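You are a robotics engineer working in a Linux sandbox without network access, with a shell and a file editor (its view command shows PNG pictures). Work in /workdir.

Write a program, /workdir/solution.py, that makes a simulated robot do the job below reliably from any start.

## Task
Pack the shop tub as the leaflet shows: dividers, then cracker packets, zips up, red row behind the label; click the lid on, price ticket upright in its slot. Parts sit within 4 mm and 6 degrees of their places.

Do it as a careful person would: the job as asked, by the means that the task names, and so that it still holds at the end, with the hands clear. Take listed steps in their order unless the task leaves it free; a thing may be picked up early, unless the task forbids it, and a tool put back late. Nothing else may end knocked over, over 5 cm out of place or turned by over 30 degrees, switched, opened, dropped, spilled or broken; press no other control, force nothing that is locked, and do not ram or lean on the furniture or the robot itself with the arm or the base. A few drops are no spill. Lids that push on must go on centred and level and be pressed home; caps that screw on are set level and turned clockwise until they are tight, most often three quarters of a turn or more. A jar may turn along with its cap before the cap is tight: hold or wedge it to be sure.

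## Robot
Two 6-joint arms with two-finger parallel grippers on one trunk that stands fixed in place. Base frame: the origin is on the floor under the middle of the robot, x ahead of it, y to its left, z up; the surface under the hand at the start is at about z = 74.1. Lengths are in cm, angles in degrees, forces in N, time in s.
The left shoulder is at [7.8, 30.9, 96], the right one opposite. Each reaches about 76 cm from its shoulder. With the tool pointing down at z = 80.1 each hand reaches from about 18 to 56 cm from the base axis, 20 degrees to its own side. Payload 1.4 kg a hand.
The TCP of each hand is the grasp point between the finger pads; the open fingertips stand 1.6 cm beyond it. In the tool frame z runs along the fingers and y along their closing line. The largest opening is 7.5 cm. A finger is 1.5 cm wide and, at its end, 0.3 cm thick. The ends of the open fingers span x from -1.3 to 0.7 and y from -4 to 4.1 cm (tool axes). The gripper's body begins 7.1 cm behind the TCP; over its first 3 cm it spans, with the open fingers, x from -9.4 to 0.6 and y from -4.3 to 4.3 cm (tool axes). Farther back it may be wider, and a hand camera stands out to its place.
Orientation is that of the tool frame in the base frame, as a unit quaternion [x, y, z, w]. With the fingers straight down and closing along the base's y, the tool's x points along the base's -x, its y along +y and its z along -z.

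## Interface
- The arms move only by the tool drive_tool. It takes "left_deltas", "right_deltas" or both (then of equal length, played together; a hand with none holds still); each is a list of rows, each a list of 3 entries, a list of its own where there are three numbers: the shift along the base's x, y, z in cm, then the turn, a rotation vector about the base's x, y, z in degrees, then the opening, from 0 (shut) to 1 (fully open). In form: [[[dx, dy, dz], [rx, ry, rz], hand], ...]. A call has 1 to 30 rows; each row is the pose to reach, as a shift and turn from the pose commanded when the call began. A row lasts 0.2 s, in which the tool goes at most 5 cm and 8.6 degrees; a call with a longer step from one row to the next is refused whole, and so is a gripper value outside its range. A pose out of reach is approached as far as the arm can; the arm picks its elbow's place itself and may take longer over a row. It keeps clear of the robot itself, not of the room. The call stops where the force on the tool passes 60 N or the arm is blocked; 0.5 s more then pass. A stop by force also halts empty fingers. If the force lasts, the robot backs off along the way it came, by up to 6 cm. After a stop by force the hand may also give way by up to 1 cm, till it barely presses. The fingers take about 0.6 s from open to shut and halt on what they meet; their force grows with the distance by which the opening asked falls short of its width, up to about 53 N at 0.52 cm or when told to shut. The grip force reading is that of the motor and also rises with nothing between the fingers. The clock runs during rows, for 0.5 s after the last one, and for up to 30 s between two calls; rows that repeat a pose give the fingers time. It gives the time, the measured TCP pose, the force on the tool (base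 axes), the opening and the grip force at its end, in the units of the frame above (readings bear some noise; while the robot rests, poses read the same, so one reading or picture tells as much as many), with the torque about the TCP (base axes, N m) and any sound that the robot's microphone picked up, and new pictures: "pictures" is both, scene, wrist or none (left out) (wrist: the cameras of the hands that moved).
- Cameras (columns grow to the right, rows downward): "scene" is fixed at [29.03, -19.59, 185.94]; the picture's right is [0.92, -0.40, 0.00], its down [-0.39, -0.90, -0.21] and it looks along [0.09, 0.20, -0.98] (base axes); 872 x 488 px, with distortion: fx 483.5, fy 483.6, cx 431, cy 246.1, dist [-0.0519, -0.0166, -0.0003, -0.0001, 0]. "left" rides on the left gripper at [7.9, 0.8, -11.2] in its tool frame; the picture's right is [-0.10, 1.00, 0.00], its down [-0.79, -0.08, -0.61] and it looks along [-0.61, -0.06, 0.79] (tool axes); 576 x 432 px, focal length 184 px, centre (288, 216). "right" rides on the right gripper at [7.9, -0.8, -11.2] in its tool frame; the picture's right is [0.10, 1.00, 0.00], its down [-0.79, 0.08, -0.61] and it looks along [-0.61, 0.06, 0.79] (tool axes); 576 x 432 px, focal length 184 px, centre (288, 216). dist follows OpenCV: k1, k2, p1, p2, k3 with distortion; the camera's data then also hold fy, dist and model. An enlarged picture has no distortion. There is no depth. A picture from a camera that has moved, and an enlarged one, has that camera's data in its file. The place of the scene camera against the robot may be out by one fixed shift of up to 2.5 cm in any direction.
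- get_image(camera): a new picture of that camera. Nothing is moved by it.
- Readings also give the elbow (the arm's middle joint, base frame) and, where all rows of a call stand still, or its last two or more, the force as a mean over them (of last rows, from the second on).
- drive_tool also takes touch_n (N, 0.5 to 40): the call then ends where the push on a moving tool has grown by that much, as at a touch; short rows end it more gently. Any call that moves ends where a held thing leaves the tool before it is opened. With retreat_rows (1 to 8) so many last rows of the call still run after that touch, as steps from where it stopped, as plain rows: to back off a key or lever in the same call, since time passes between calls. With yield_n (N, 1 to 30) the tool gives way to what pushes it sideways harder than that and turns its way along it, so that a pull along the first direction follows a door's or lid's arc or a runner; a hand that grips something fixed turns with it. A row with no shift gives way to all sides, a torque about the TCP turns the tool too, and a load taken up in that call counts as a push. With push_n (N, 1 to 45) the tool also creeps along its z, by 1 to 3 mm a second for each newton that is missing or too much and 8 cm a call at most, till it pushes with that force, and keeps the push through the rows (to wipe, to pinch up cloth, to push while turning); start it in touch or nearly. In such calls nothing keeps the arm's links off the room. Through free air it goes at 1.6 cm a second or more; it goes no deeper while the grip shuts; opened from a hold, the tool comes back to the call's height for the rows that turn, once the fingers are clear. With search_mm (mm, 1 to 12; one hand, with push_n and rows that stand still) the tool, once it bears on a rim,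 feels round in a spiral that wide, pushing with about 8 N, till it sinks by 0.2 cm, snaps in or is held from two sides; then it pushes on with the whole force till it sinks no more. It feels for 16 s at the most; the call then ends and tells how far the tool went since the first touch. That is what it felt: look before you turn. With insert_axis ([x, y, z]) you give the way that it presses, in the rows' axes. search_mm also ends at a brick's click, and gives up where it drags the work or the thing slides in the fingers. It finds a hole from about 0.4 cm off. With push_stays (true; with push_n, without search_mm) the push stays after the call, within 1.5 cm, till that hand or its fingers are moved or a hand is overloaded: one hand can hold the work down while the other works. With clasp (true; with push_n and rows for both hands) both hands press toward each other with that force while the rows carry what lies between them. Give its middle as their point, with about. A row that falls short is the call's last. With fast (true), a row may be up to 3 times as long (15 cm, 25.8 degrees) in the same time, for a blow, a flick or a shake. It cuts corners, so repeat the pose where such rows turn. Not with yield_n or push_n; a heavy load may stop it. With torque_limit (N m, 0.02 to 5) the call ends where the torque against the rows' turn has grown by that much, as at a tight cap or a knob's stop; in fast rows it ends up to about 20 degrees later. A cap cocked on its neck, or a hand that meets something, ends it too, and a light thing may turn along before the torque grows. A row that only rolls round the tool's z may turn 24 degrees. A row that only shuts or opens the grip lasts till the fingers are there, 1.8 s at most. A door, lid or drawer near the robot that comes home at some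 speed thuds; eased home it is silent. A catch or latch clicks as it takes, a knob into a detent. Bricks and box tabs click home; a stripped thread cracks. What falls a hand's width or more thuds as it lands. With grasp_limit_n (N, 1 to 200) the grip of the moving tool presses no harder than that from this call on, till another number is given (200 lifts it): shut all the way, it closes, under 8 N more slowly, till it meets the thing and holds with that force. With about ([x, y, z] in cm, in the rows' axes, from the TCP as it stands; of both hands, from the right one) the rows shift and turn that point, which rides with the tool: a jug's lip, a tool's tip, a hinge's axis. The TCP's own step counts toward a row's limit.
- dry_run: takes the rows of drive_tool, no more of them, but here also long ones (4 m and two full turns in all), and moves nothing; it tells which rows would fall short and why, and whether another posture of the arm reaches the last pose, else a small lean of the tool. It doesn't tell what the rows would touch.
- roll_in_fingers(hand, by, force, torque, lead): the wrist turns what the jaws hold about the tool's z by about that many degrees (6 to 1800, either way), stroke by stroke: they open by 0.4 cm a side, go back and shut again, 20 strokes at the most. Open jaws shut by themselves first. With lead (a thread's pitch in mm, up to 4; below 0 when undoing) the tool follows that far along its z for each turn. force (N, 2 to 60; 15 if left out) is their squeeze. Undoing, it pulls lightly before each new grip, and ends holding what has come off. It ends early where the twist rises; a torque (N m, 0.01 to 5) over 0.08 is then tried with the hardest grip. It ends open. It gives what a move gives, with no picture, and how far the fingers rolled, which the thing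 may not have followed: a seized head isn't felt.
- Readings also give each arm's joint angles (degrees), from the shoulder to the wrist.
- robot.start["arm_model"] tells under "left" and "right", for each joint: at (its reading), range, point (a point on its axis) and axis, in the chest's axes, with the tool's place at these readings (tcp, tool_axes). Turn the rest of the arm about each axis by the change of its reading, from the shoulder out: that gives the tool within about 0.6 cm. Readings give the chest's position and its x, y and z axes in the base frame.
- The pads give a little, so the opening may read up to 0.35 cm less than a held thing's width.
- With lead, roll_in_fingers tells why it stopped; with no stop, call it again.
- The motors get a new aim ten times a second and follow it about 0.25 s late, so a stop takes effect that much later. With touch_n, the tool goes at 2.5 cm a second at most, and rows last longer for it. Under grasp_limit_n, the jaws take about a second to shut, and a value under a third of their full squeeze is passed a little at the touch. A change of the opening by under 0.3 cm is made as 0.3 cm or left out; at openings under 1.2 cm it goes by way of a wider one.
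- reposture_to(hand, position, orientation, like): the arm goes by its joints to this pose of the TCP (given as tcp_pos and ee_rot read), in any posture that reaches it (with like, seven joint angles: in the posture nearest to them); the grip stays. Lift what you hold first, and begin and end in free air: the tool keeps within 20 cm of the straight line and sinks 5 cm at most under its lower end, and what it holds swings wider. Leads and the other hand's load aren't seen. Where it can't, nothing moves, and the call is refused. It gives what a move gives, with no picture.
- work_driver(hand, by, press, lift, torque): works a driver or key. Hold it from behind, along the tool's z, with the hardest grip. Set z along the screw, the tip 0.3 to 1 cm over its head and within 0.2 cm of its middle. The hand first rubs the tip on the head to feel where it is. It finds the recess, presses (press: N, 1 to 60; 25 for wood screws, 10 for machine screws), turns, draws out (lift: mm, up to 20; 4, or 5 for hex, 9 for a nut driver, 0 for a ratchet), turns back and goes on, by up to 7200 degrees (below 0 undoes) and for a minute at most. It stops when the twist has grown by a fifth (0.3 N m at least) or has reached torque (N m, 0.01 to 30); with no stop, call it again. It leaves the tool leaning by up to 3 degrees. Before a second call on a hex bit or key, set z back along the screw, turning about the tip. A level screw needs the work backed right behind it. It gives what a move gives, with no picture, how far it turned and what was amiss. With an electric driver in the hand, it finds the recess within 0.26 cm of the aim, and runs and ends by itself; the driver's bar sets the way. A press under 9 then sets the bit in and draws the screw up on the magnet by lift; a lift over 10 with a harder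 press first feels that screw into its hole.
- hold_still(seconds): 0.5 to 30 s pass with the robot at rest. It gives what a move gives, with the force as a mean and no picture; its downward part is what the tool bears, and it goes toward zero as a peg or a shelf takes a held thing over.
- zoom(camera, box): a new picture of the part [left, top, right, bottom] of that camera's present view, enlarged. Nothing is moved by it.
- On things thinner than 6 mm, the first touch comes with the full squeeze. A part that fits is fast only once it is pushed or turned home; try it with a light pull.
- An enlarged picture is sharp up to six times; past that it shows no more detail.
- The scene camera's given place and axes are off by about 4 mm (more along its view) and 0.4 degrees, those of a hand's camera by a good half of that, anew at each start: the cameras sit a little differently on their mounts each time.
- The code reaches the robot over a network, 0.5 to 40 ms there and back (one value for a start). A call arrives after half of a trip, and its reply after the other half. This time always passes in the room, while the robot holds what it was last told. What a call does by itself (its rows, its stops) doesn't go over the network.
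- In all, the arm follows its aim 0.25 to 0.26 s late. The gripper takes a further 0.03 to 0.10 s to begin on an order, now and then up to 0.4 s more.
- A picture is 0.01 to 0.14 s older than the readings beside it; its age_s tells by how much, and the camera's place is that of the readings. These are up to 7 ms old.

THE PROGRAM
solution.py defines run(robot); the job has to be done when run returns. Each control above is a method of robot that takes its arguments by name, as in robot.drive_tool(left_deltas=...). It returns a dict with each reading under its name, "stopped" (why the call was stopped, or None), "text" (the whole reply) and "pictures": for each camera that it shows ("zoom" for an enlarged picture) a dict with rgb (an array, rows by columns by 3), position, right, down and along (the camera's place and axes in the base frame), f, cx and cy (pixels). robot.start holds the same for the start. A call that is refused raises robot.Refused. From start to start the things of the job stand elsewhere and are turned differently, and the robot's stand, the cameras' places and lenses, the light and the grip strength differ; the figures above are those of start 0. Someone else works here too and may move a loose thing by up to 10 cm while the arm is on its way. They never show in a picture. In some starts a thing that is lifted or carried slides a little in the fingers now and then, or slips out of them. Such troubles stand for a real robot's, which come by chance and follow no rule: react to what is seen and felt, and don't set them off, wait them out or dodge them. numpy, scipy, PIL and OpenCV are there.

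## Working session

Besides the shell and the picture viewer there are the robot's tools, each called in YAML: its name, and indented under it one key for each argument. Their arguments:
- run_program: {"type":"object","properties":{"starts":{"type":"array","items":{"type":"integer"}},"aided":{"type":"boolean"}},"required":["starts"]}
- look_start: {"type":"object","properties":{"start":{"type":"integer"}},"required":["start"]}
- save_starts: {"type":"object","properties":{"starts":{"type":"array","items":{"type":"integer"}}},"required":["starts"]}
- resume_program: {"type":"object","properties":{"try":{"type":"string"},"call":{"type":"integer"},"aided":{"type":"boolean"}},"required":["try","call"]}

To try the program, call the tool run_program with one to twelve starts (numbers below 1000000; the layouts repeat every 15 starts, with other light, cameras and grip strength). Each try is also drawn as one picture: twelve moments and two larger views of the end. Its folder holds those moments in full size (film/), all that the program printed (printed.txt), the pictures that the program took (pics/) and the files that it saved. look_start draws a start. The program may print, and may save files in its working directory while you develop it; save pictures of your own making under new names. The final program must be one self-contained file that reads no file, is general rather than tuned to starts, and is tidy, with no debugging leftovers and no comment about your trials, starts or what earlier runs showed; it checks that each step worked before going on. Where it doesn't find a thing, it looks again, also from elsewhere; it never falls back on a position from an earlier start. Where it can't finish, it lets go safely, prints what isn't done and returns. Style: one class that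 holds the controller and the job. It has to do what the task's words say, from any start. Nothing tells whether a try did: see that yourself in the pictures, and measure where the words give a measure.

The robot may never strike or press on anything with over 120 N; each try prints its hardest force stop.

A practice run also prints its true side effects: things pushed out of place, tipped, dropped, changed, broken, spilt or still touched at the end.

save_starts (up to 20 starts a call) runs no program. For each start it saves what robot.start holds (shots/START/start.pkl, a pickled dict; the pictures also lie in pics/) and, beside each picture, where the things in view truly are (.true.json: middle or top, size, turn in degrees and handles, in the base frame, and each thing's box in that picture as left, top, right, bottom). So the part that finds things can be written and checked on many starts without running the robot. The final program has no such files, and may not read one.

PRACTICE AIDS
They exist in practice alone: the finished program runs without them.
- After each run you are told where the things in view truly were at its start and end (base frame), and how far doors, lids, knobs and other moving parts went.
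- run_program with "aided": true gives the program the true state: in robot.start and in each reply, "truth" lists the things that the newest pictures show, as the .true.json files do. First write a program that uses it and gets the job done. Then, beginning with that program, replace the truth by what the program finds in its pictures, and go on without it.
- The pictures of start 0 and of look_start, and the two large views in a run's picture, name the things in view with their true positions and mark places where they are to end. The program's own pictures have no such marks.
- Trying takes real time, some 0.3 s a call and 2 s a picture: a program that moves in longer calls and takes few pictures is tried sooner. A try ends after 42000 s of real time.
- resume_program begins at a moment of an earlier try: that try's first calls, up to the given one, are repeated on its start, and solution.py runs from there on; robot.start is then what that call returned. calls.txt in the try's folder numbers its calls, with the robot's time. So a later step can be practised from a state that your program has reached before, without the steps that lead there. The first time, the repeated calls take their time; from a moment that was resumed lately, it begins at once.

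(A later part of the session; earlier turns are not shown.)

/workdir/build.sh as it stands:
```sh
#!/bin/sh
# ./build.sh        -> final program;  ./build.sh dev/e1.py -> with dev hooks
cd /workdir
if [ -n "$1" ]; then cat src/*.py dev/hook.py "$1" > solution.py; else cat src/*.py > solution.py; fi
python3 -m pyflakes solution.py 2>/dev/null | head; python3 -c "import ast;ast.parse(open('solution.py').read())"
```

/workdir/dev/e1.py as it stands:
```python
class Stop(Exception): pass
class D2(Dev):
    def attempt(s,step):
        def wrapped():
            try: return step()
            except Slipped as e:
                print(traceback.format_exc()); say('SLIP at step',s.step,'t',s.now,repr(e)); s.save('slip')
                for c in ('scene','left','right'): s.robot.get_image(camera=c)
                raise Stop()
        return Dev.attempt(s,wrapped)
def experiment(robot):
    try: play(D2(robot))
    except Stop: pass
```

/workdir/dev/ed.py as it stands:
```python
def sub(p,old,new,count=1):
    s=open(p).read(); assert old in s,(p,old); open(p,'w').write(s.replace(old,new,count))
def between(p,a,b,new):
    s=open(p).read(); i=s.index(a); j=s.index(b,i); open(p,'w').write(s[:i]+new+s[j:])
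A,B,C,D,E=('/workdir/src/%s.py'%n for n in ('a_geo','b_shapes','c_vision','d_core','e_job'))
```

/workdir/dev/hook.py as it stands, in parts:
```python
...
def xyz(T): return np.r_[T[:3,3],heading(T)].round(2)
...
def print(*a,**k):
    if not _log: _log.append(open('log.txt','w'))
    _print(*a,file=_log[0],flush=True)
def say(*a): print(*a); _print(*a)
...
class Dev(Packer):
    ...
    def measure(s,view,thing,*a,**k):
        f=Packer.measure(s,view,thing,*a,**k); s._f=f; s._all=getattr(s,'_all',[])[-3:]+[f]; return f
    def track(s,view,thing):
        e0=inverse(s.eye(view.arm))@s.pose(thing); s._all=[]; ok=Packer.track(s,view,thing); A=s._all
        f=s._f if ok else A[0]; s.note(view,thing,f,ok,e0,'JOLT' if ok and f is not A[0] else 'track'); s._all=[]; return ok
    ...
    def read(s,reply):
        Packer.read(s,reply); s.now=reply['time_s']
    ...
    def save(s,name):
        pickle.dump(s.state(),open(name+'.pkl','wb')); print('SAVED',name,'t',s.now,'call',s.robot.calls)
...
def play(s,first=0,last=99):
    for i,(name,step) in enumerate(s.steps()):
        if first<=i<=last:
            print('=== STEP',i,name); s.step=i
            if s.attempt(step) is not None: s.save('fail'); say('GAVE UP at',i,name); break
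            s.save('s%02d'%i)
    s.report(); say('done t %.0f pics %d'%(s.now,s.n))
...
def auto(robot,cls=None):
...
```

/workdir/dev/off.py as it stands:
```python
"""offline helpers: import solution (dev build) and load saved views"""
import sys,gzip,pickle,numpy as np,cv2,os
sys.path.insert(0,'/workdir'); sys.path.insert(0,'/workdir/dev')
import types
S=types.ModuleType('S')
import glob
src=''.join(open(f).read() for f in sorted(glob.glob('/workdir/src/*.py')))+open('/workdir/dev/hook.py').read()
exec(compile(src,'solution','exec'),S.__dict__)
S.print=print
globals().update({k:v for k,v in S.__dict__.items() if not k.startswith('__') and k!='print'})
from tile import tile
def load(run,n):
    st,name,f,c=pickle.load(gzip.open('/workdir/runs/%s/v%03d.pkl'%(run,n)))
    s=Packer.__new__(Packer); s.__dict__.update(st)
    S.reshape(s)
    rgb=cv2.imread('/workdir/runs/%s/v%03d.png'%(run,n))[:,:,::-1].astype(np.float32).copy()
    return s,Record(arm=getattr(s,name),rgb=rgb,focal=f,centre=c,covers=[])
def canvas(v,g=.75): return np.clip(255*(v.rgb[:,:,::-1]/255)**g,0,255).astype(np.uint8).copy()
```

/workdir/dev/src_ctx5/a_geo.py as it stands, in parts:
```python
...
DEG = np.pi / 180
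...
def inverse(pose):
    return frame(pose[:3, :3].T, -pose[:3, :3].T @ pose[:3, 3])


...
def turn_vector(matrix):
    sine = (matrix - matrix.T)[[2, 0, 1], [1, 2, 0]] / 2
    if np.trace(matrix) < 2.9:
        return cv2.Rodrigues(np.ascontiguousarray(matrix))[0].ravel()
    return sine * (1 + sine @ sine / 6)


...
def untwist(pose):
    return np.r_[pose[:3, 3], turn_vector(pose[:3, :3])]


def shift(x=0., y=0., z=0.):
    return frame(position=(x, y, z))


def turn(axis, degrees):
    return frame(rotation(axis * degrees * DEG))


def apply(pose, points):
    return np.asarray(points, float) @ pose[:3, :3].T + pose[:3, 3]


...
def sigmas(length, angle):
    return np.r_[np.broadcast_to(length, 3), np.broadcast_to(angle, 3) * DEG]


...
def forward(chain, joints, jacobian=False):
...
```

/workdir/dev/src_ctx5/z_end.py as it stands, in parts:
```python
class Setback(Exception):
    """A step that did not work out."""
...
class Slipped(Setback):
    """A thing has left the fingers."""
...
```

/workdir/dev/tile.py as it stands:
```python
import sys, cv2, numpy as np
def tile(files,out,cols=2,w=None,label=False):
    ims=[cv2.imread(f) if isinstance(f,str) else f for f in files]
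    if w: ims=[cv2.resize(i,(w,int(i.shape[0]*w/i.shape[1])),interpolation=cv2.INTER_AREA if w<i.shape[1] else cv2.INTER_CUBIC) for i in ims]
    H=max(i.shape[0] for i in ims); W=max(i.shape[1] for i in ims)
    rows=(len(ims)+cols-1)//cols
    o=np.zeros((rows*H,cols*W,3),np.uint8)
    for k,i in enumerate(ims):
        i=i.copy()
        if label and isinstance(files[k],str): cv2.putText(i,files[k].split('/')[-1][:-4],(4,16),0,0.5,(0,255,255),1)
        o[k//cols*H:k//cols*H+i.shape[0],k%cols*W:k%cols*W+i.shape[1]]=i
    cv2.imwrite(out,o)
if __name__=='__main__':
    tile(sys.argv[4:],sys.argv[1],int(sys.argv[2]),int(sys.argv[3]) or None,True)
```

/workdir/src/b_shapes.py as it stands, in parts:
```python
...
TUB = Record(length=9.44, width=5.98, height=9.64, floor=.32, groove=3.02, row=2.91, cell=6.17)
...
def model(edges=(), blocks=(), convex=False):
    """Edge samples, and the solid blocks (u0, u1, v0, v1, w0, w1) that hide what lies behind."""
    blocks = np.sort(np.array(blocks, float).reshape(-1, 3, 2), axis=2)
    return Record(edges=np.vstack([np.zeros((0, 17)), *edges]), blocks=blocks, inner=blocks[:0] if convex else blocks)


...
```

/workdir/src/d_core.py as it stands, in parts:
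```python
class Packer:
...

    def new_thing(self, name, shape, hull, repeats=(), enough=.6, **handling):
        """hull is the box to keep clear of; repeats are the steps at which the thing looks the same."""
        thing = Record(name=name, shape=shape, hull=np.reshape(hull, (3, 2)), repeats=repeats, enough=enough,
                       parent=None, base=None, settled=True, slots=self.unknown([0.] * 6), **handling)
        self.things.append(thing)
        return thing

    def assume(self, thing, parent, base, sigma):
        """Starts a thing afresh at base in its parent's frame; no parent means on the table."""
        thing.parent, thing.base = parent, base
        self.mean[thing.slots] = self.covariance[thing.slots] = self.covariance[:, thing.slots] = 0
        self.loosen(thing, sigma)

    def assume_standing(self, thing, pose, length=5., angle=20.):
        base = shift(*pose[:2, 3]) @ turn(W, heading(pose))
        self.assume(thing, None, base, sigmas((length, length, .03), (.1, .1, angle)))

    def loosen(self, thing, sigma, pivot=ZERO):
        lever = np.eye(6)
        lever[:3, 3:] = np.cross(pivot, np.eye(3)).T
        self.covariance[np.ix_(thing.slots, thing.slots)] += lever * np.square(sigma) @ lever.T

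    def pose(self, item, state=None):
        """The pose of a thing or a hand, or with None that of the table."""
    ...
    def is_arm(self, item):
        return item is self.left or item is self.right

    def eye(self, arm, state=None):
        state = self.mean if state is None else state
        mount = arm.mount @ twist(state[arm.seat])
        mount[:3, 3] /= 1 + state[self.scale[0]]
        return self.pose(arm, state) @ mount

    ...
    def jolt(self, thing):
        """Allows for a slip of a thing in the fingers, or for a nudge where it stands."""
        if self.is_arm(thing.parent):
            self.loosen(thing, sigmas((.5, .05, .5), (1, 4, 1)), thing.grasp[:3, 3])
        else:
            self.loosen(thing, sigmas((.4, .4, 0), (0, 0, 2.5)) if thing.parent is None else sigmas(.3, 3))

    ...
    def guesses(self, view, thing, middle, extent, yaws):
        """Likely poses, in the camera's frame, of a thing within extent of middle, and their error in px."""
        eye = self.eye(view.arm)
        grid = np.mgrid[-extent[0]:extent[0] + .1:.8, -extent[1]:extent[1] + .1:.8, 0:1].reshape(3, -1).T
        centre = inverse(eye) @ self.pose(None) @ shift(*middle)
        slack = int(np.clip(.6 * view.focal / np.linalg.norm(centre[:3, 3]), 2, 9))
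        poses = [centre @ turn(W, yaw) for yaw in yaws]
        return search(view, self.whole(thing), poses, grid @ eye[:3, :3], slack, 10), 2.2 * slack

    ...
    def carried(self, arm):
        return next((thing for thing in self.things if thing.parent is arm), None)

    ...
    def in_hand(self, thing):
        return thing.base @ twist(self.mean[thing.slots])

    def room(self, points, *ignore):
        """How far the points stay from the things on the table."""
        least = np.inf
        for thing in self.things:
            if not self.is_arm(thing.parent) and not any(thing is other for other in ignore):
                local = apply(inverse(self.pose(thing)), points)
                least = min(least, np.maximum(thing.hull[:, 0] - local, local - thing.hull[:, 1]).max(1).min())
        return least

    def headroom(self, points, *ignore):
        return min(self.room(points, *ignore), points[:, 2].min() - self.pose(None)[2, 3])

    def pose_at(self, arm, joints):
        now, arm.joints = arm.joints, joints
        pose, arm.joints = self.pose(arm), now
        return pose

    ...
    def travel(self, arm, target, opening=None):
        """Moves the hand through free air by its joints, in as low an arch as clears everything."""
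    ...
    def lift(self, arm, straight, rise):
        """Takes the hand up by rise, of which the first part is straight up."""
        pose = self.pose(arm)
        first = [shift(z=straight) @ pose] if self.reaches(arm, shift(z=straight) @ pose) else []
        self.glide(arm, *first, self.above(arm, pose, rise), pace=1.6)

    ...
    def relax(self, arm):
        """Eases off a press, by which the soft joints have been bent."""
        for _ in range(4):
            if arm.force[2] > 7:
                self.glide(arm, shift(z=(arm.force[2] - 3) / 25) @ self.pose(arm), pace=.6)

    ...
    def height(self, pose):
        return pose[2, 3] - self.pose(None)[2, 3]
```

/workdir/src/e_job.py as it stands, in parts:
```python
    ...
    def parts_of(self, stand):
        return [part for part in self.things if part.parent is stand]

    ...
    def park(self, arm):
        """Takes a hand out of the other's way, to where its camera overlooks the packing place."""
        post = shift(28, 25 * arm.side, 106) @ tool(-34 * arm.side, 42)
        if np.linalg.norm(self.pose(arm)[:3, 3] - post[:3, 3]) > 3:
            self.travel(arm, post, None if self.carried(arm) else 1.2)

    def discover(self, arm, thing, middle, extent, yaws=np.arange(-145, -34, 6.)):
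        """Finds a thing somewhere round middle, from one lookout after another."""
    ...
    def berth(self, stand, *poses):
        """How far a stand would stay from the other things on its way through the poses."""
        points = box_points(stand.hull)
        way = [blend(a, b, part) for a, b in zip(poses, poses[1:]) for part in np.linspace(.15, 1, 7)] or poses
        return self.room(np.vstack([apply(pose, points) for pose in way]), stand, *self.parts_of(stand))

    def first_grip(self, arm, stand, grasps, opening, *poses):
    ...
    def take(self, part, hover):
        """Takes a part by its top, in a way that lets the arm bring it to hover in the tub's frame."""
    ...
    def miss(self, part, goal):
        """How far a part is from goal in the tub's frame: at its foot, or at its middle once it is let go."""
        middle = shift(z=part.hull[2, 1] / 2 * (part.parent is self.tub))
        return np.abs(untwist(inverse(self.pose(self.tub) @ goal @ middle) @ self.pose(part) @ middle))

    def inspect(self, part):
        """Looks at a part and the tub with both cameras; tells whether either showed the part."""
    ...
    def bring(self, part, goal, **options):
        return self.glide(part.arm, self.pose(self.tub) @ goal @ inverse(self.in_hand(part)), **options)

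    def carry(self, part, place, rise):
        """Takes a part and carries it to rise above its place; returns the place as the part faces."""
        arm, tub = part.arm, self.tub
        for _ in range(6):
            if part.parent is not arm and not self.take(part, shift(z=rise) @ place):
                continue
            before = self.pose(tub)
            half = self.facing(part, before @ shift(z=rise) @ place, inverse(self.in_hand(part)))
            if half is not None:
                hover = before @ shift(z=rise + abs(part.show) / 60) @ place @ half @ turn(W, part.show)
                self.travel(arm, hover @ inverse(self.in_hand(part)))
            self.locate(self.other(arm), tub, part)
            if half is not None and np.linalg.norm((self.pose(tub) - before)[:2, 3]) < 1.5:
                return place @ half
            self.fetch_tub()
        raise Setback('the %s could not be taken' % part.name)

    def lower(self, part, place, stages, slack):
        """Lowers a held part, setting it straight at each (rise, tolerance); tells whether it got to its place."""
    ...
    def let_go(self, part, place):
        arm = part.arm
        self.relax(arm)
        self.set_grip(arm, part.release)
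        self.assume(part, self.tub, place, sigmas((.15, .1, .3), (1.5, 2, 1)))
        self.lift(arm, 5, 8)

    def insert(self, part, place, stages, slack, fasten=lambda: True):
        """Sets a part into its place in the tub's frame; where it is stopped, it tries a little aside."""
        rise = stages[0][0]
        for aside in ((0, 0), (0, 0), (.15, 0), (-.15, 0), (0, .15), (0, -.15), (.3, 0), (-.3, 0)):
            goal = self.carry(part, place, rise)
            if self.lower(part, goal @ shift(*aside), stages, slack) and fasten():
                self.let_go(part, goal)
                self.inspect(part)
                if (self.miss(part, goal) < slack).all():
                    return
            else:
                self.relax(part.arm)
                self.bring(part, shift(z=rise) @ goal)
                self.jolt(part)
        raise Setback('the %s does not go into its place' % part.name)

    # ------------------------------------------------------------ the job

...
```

```bash
cd /workdir && cat > dev/e2.py <<'E'
class D3(Dev):
    frac=None
    def drive(s,arm,path,grip=None,**o):
        if s.frac is not None and s.carried(arm) is not None and len(path)>9:
            k=max(1,int(len(path)*s.frac)); s.frac=None
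            if k>12: Dev.drive(s,arm,path[:k-8]); path=path[k-8:]; k=8
            rows=[]
            for i,j in enumerate(path[:k+3]):
                p=forward(arm.chain,j)@arm.rest; rows.append([(p[:3,3]-arm.reading[:3,3]).tolist(),(turn_vector(p[:3,:3]@arm.reading[:3,:3].T)/DEG).tolist(),.25*(i>=k)])
            s.read(s.robot.drive_tool(**{arm.name+'_deltas':rows},pictures='none')); arm.grip=.25
            raise Slipped('x')
        return Dev.drive(s,arm,path,grip,**o)
def experiment(robot):
    s=auto(robot,D3); old=None
    def truth():
        return [(t['name'][:3],*np.round(t['centre'],1).tolist(),round(t['yaw']),round(t['tilt'])) for t in robot.get_image(camera='scene')['truth'] if 'packet' in t['name'] or 'divider' in t['name'] or 'ticket' in t['name']]
    seen=set(truth())
    for part,f in [(s.packets[k],f) for k,f in ((2,.12),(5,.3),(1,.45),(4,.55),(0,.65),(3,.75))]+[(s.shorts[0],.3),(s.shorts[1],.5),(s.longs[0],.6),(s.longs[1],.15),(s.ticket,.45)]:
        s.frac=f
        try: s.carry(part,shift(0,-4.3,.3)@turn(W,90*('short' in part.name)),10.1)
        except Slipped:
            at=xyz(s.pose(part)); at[2]-=s.pose(None)[2,3]; s.assume_standing(part,shift(-100)); s.park(part.arm)
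            now=truth(); say(part.name,f,at,[t for t in now if not any(t[0]==o[0] and np.abs(np.subtract(t[1:4],o[1:4])).max()<.6 for o in seen)]); seen|=set(now)
E
./build.sh dev/e2.py; grep -H "SAVED s01" runs/029_start1[67]/log.txt
```

```text
runs/029_start16/log.txt:SAVED s01 t 110.3 call 62
runs/029_start17/log.txt:SAVED s01 t 118.3 call 66
```

resume_program:
  try: "029_start17"
  call: 66
  aided: true

```text
start 17: the program ran to its end; ended at 342 s after 117 calls; force stops 0; side effects: none; picture: runs/040_start17/film.png
truly, at the start (base frame, cm): shop tub middle [53.9, -7.1, 79.5], turned -110.0 degrees; red cracker packet middle [47.9, -34.3, 79.5], turned -65.0 degrees; red cracker packet middle [53.6, -24.0, 79.5], turned -65.0 degrees; red cracker packet middle [46.5, -42.4, 79.5], turned -65.0 degrees; orange cracker packet middle [40.7, -30.2, 79.5], turned -65.0 degrees; orange cracker packet middle [59.4, -36.3, 79.5], turned -65.0 degrees; orange cracker packet middle [52.2, -32.2, 79.5], turned -65.0 degrees; green cracker packet middle [49.3, -26.1, 79.5], turned -65.0 degrees; green cracker packet middle [43.6, -36.3, 79.5], turned -65.0 degrees; green cracker packet middle [55.1, -38.3, 79.5], turned -65.0 degrees; white cracker packet middle [56.5, -30.2, 79.5], turned -65.0 degrees; white cracker packet middle [45.0, -28.1, 79.5], turned -65.0 degrees; white cracker packet middle [50.8, -40.4, 79.5], turned -65.0 degrees; short divider middle [48.8, 22.9, 78.0], turned -97.0 degrees; short divider middle [51.2, 22.6, 78.0], turned -97.0 degrees; long divider middle [53.7, 22.3, 78.0], turned -97.0 degrees
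truly, at the end (base frame, cm): shop tub middle [38.4, -0.9, 79.5], turned -91.0 degrees; red cracker packet middle [35.3, -15.4, 75.8], turned -89.0 degrees; red cracker packet middle [53.6, -24.0, 79.5], turned -65.0 degrees; red cracker packet middle [46.5, -42.4, 79.5], turned -65.0 degrees; orange cracker packet middle [37.5, -1.3, 76.2], turned 10.0 degrees; orange cracker packet middle [59.4, -36.3, 79.5], turned -65.0 degrees; orange cracker packet middle [52.1, -32.3, 79.5], turned -65.0 degrees; green cracker packet middle [49.2, -26.1, 79.5], turned -65.0 degrees; green cracker packet middle [45.1, -14.6, 75.8], turned 0.0 degrees; green cracker packet middle [55.1, -38.3, 79.5], turned -65.0 degrees; white cracker packet middle [56.5, -30.2, 79.5], turned -65.0 degrees; white cracker packet middle [37.4, -7.1, 76.9], turned 96.0 degrees; white cracker packet middle [47.6, -27.5, 80.2], turned 25.0 degrees; short divider middle [43.3, 17.0, 74.9], turned -30.0 degrees; short divider middle [42.2, 11.0, 77.4], turned -47.0 degrees; long divider middle [40.8, 4.9, 82.8], turned -81.0 degrees
resume (np.float64(0.07999999999999972), '029_start17', 's01')
red packet 0.12 [ 46.88 -37.21  12.27 -51.63] []
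white packet 0.3 [ 48.6  -23.03  13.12 -24.3 ] [('whi', 47.6, -27.5, 80.2, 25, 90)]
green packet 0.45 [ 40.79 -12.52  13.98   4.72] [('gre', 44.6, -15.0, 75.8, -3, 90)]
red packet 0.55 [38.8  -6.72 14.34 20.08] [('red', 35.3, -15.4, 75.8, -89, 90)]
orange packet 0.65 [35.53 -4.66 14.76 29.97] [('ora', 37.3, -1.5, 76.2, -2, 90)]
white packet 0.75 [33.79 -0.9  13.87 43.96] [('whi', 37.4, -7.1, 76.9, 96, 90)]
short divider 0.3 [ 43.16  16.09  12.82 -64.06] [('sho', 43.2, 16.9, 74.9, -32, 90)]
short divider 0.5 [ 40.24   9.82  13.54 -40.87] [('sho', 42.2, 11.0, 77.4, -48, 2)]
long divider 0.6 [ 35.73   0.63  12.58 -91.65] [('lon', 42.6, 4.3, 83.5, -94, 48)]
long divider 0.15 [ 52.11  14.8   10.32 -95.71] []
ticket 0.45 [ 39.48   6.8   13.7  -93.25] [('lon', 40.8, 4.9, 82.8, -81, 71)]
real 153 s
```

```bash
cd /workdir/dev && cat > t1.py <<'E'
from off import *
import re
for d in sorted(glob.glob('/workdir/runs/029_*')):
    run=d.split('/')[-1]; P=[];N=[];Hh=[];Z=[]
    for blk in open(d+'/log.txt').read().split('=== STEP ')[1:]:
        i=int(blk.split()[0])
        if not 7<=i<=18 or 'SAVED s%02d'%i not in blk: continue
        n=int(re.findall(r'  v(\d+) r ',blk)[-1]); s,v=load(run,n); s.track(v,s.tub)
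        k=i-7; pos=np.array([(1-k%3)*6.1,(k//3-1.5)*TUB.row])
        part=min((p for p in s.packets if p.parent is s.tub),key=lambda p:np.linalg.norm(p.base[:2,3]-pos))
        s.loosen(part,sigmas((.1,.2,0),0))
        f=s.measure(v,part); P.append(f.score); Z.append(untwist(inverse(inverse(s.eye(v.arm))@s.pose(part))@f.pose)/sigmas(1,1)); b=part.base
        if k<9: part.base=shift(0,TUB.row)@b; N.append(s.measure(v,part).score)
        part.base=shift(z=-3)@b; Hh.append(s.measure(v,part).score)
    if P: print(run[-2:],'P',' '.join('%2.0f'%(100*x) for x in P),'| N',' '.join('%2.0f'%(100*x) for x in N),'| H',' '.join('%2.0f'%(100*x) for x in Hh),np.abs(Z).max(0)[:3])
E
python3 t1.py
```

```text
15 P 55 56 59 78 30 43 71 83 74 75 65 84 | N 45 62 59 43 64 62 36 47 52 | H 24 25 24 29 26  1 20 45 31 29 52 36 [0.05 0.14 0.05]
16 P 54 52 78 37 30 26 40 54 47 77 61 73 | N 37 66 65 10 25 18 29 13 13 | H 17 25 28 26 26  3  9 21 18 21 43 37 [0.04 0.17 0.07]
17 P 51 26 36 63 77 52 59 74 28 69 54 69 | N  9 20 40  8 18 54  9 15 49 | H 26 44 21 27 45 64 20 66 54 37 63 66 [0.05 0.1  0.08]
18 P 40 67 40 43 33 33 39 38 31 32 41 29 | N 34 59 54 38 52 61 31 49 50 | H 13 30 27 25 45 37 13 26 11 10 17 13 [0.06 0.15 0.09]
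21 P 44 46 38 41 66 47 23 63 35 63 40 75 | N 15 61 60 40 62 61 28 48 49 | H 11 34 31 10 29 11 18 17  3 27 55 50 [0.05 0.16 0.08]
23 P 41 73 23 42 73 | N 28 46 50 36 54 | H 12 30  4 11 21 [0.03 0.1  0.04]
24 P 53 | N 48 | H 11 [0.07 0.07 0.02]
25 P 53 41 74 34 70 79 63 54 82 74 65 62 | N 41 62 49 15 65 64 32 16 15 | H 26 28 35 15 51 43 15 27 46 26 46 38 [0.04 0.14 0.07]
26 P 48 23 65  7 18 28 37 60 75 66 69 70 | N 30 61 58 28 71 59 32 36 42 | H 22  0 16 22 28 38 25 16 45 23 40 37 [0.02 0.11 0.06]
28 P 18 30 35 38 43 31 20 47 39 61 42 71 | N  8 15 20 15 18 51  8 14  0 | H  9 22  0  4  0  0  8 28 30 28  0  6 [0.03 0.12 0.06]
29 P 48 65 | N 38 54 | H 19 37 [0.04 0.14 0.04]
```

```bash
cd /workdir && python3 - <<'E'
import sys; sys.path.insert(0,'dev')
from ed import *
between(D,"    def room(self","    def pose_at(self",'''    def room(self, points, *ignore):
        """How far each of the points stays from the things on the table."""
        least = np.full(len(points), np.inf)
        for thing in self.things:
            if not self.is_arm(thing.parent) and not any(thing is other for other in ignore):
                local = apply(inverse(self.pose(thing)), points)
                least = np.minimum(least, np.maximum(thing.hull[:, 0] - local, local - thing.hull[:, 1]).max(1))
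        return least

    def headroom(self, points, *ignore):
        return np.minimum(self.room(points, *ignore), points[:, 2] - self.pose(None)[2, 3]).min()

''')
sub(E,"stand, *self.parts_of(stand))\n","stand, *self.parts_of(stand)).min()\n")
sub(D,'''        centre = inverse(eye) @ self.pose(None) @ shift(*middle)
''','''        if thing.stray:
            grid = grid[self.room(apply(self.pose(None) @ shift(*middle, 1), grid), thing, *self.parts_of(thing)) > 0]
        centre = inverse(eye) @ self.pose(None) @ shift(*middle)
''')
sub(D,"repeats=(), enough=.6, **handling):","repeats=(), enough=.6, stray=False, **handling):")
sub(D,"parent=None, base=None, settled=True,","stray=stray, parent=None, base=None, settled=True,")
between(E,"    def insert(self","    # ------------------------------------------------------------ the job",'''    def recover(self, part, place):
        """Looks for a part that has left the fingers; if not on the table, it is in its place or back at home."""
        arm, fell = part.arm, self.pose(part)
        spot = self.new_thing(part.name, model(), [0.] * 6, enough=.6, stray=True)
        self.assume_standing(spot, shift(-100, 0))
        self.assume(part, spot, np.eye(4), sigmas(.03, .3))
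        part.settled = True
        self.lift(arm, 3, 6)
        try:
            self.discover(arm, spot, fell[:2, 3], (13, 13), np.arange(-180, 0, 10))
        except Setback:
            nearest = min(((self.tub, place), part.home),
                          key=lambda where: np.linalg.norm((self.pose(where[0]) @ where[1] - fell)[:2, 3]))
            self.assume(part, *nearest, sigmas(.15, 1.5))
            part.settled = False

    def insert(self, part, place, stages, slack, fasten=lambda: True):
        """Sets a part into its place in the tub's frame; where it is stopped, it tries a little aside."""
        rise = stages[0][0]
        for aside in ((0, 0), (0, 0), (.15, 0), (-.15, 0), (0, .15), (0, -.15), (.3, 0), (-.3, 0)):
            try:
                goal = self.carry(part, place, rise)
                if self.lower(part, goal @ shift(*aside), stages, slack) and fasten():
                    self.let_go(part, goal)
                    self.inspect(part)
                    if (self.miss(part, goal) < slack).all():
                        return
                else:
                    self.relax(part.arm)
                    self.bring(part, shift(z=rise) @ goal)
                    self.jolt(part)
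            except Slipped:
                self.recover(part, place)
        raise Setback('the %s does not go into its place' % part.name)

''')
sub(E,'''                hover = before @ shift(z=rise + abs(part.show) / 60) @ place @ half @ turn(W, part.show)
                self.travel(arm, hover @ inverse(self.in_hand(part)))
''','''                hover = shift(z=rise + .5) @ place @ half
                self.travel(arm, before @ hover @ inverse(self.in_hand(part)))
                if part.show:
                    self.bring(part, hover @ turn(W, part.show))
''')
sub(E,"before @ shift(z=rise) @ place, inverse","before @ shift(z=rise + .5) @ place, inverse")
sub(E,"self.take(part, shift(z=rise) @ place)","self.take(part, shift(z=rise + .5) @ place)")
E
cat > dev/e1.py <<'E'
class D2(Dev):
    def recover(s,part,place):
        say('SLIP at step',s.step,'t',s.now,xyz(s.pose(part)),'h %.1f'%s.height(s.pose(part))); print(traceback.format_exc()); s.lost=part,place; s.save('slip%d'%s.robot.calls)
        s.robot.get_image(camera='scene')
        Dev.recover(s,part,place); say('  found in',part.parent and part.parent.name,xyz(s.pose(part)),'v',s.n)
def experiment(robot):
    play(D2(robot))
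E
./build.sh dev/e1.py
```

```text
(no output)
```

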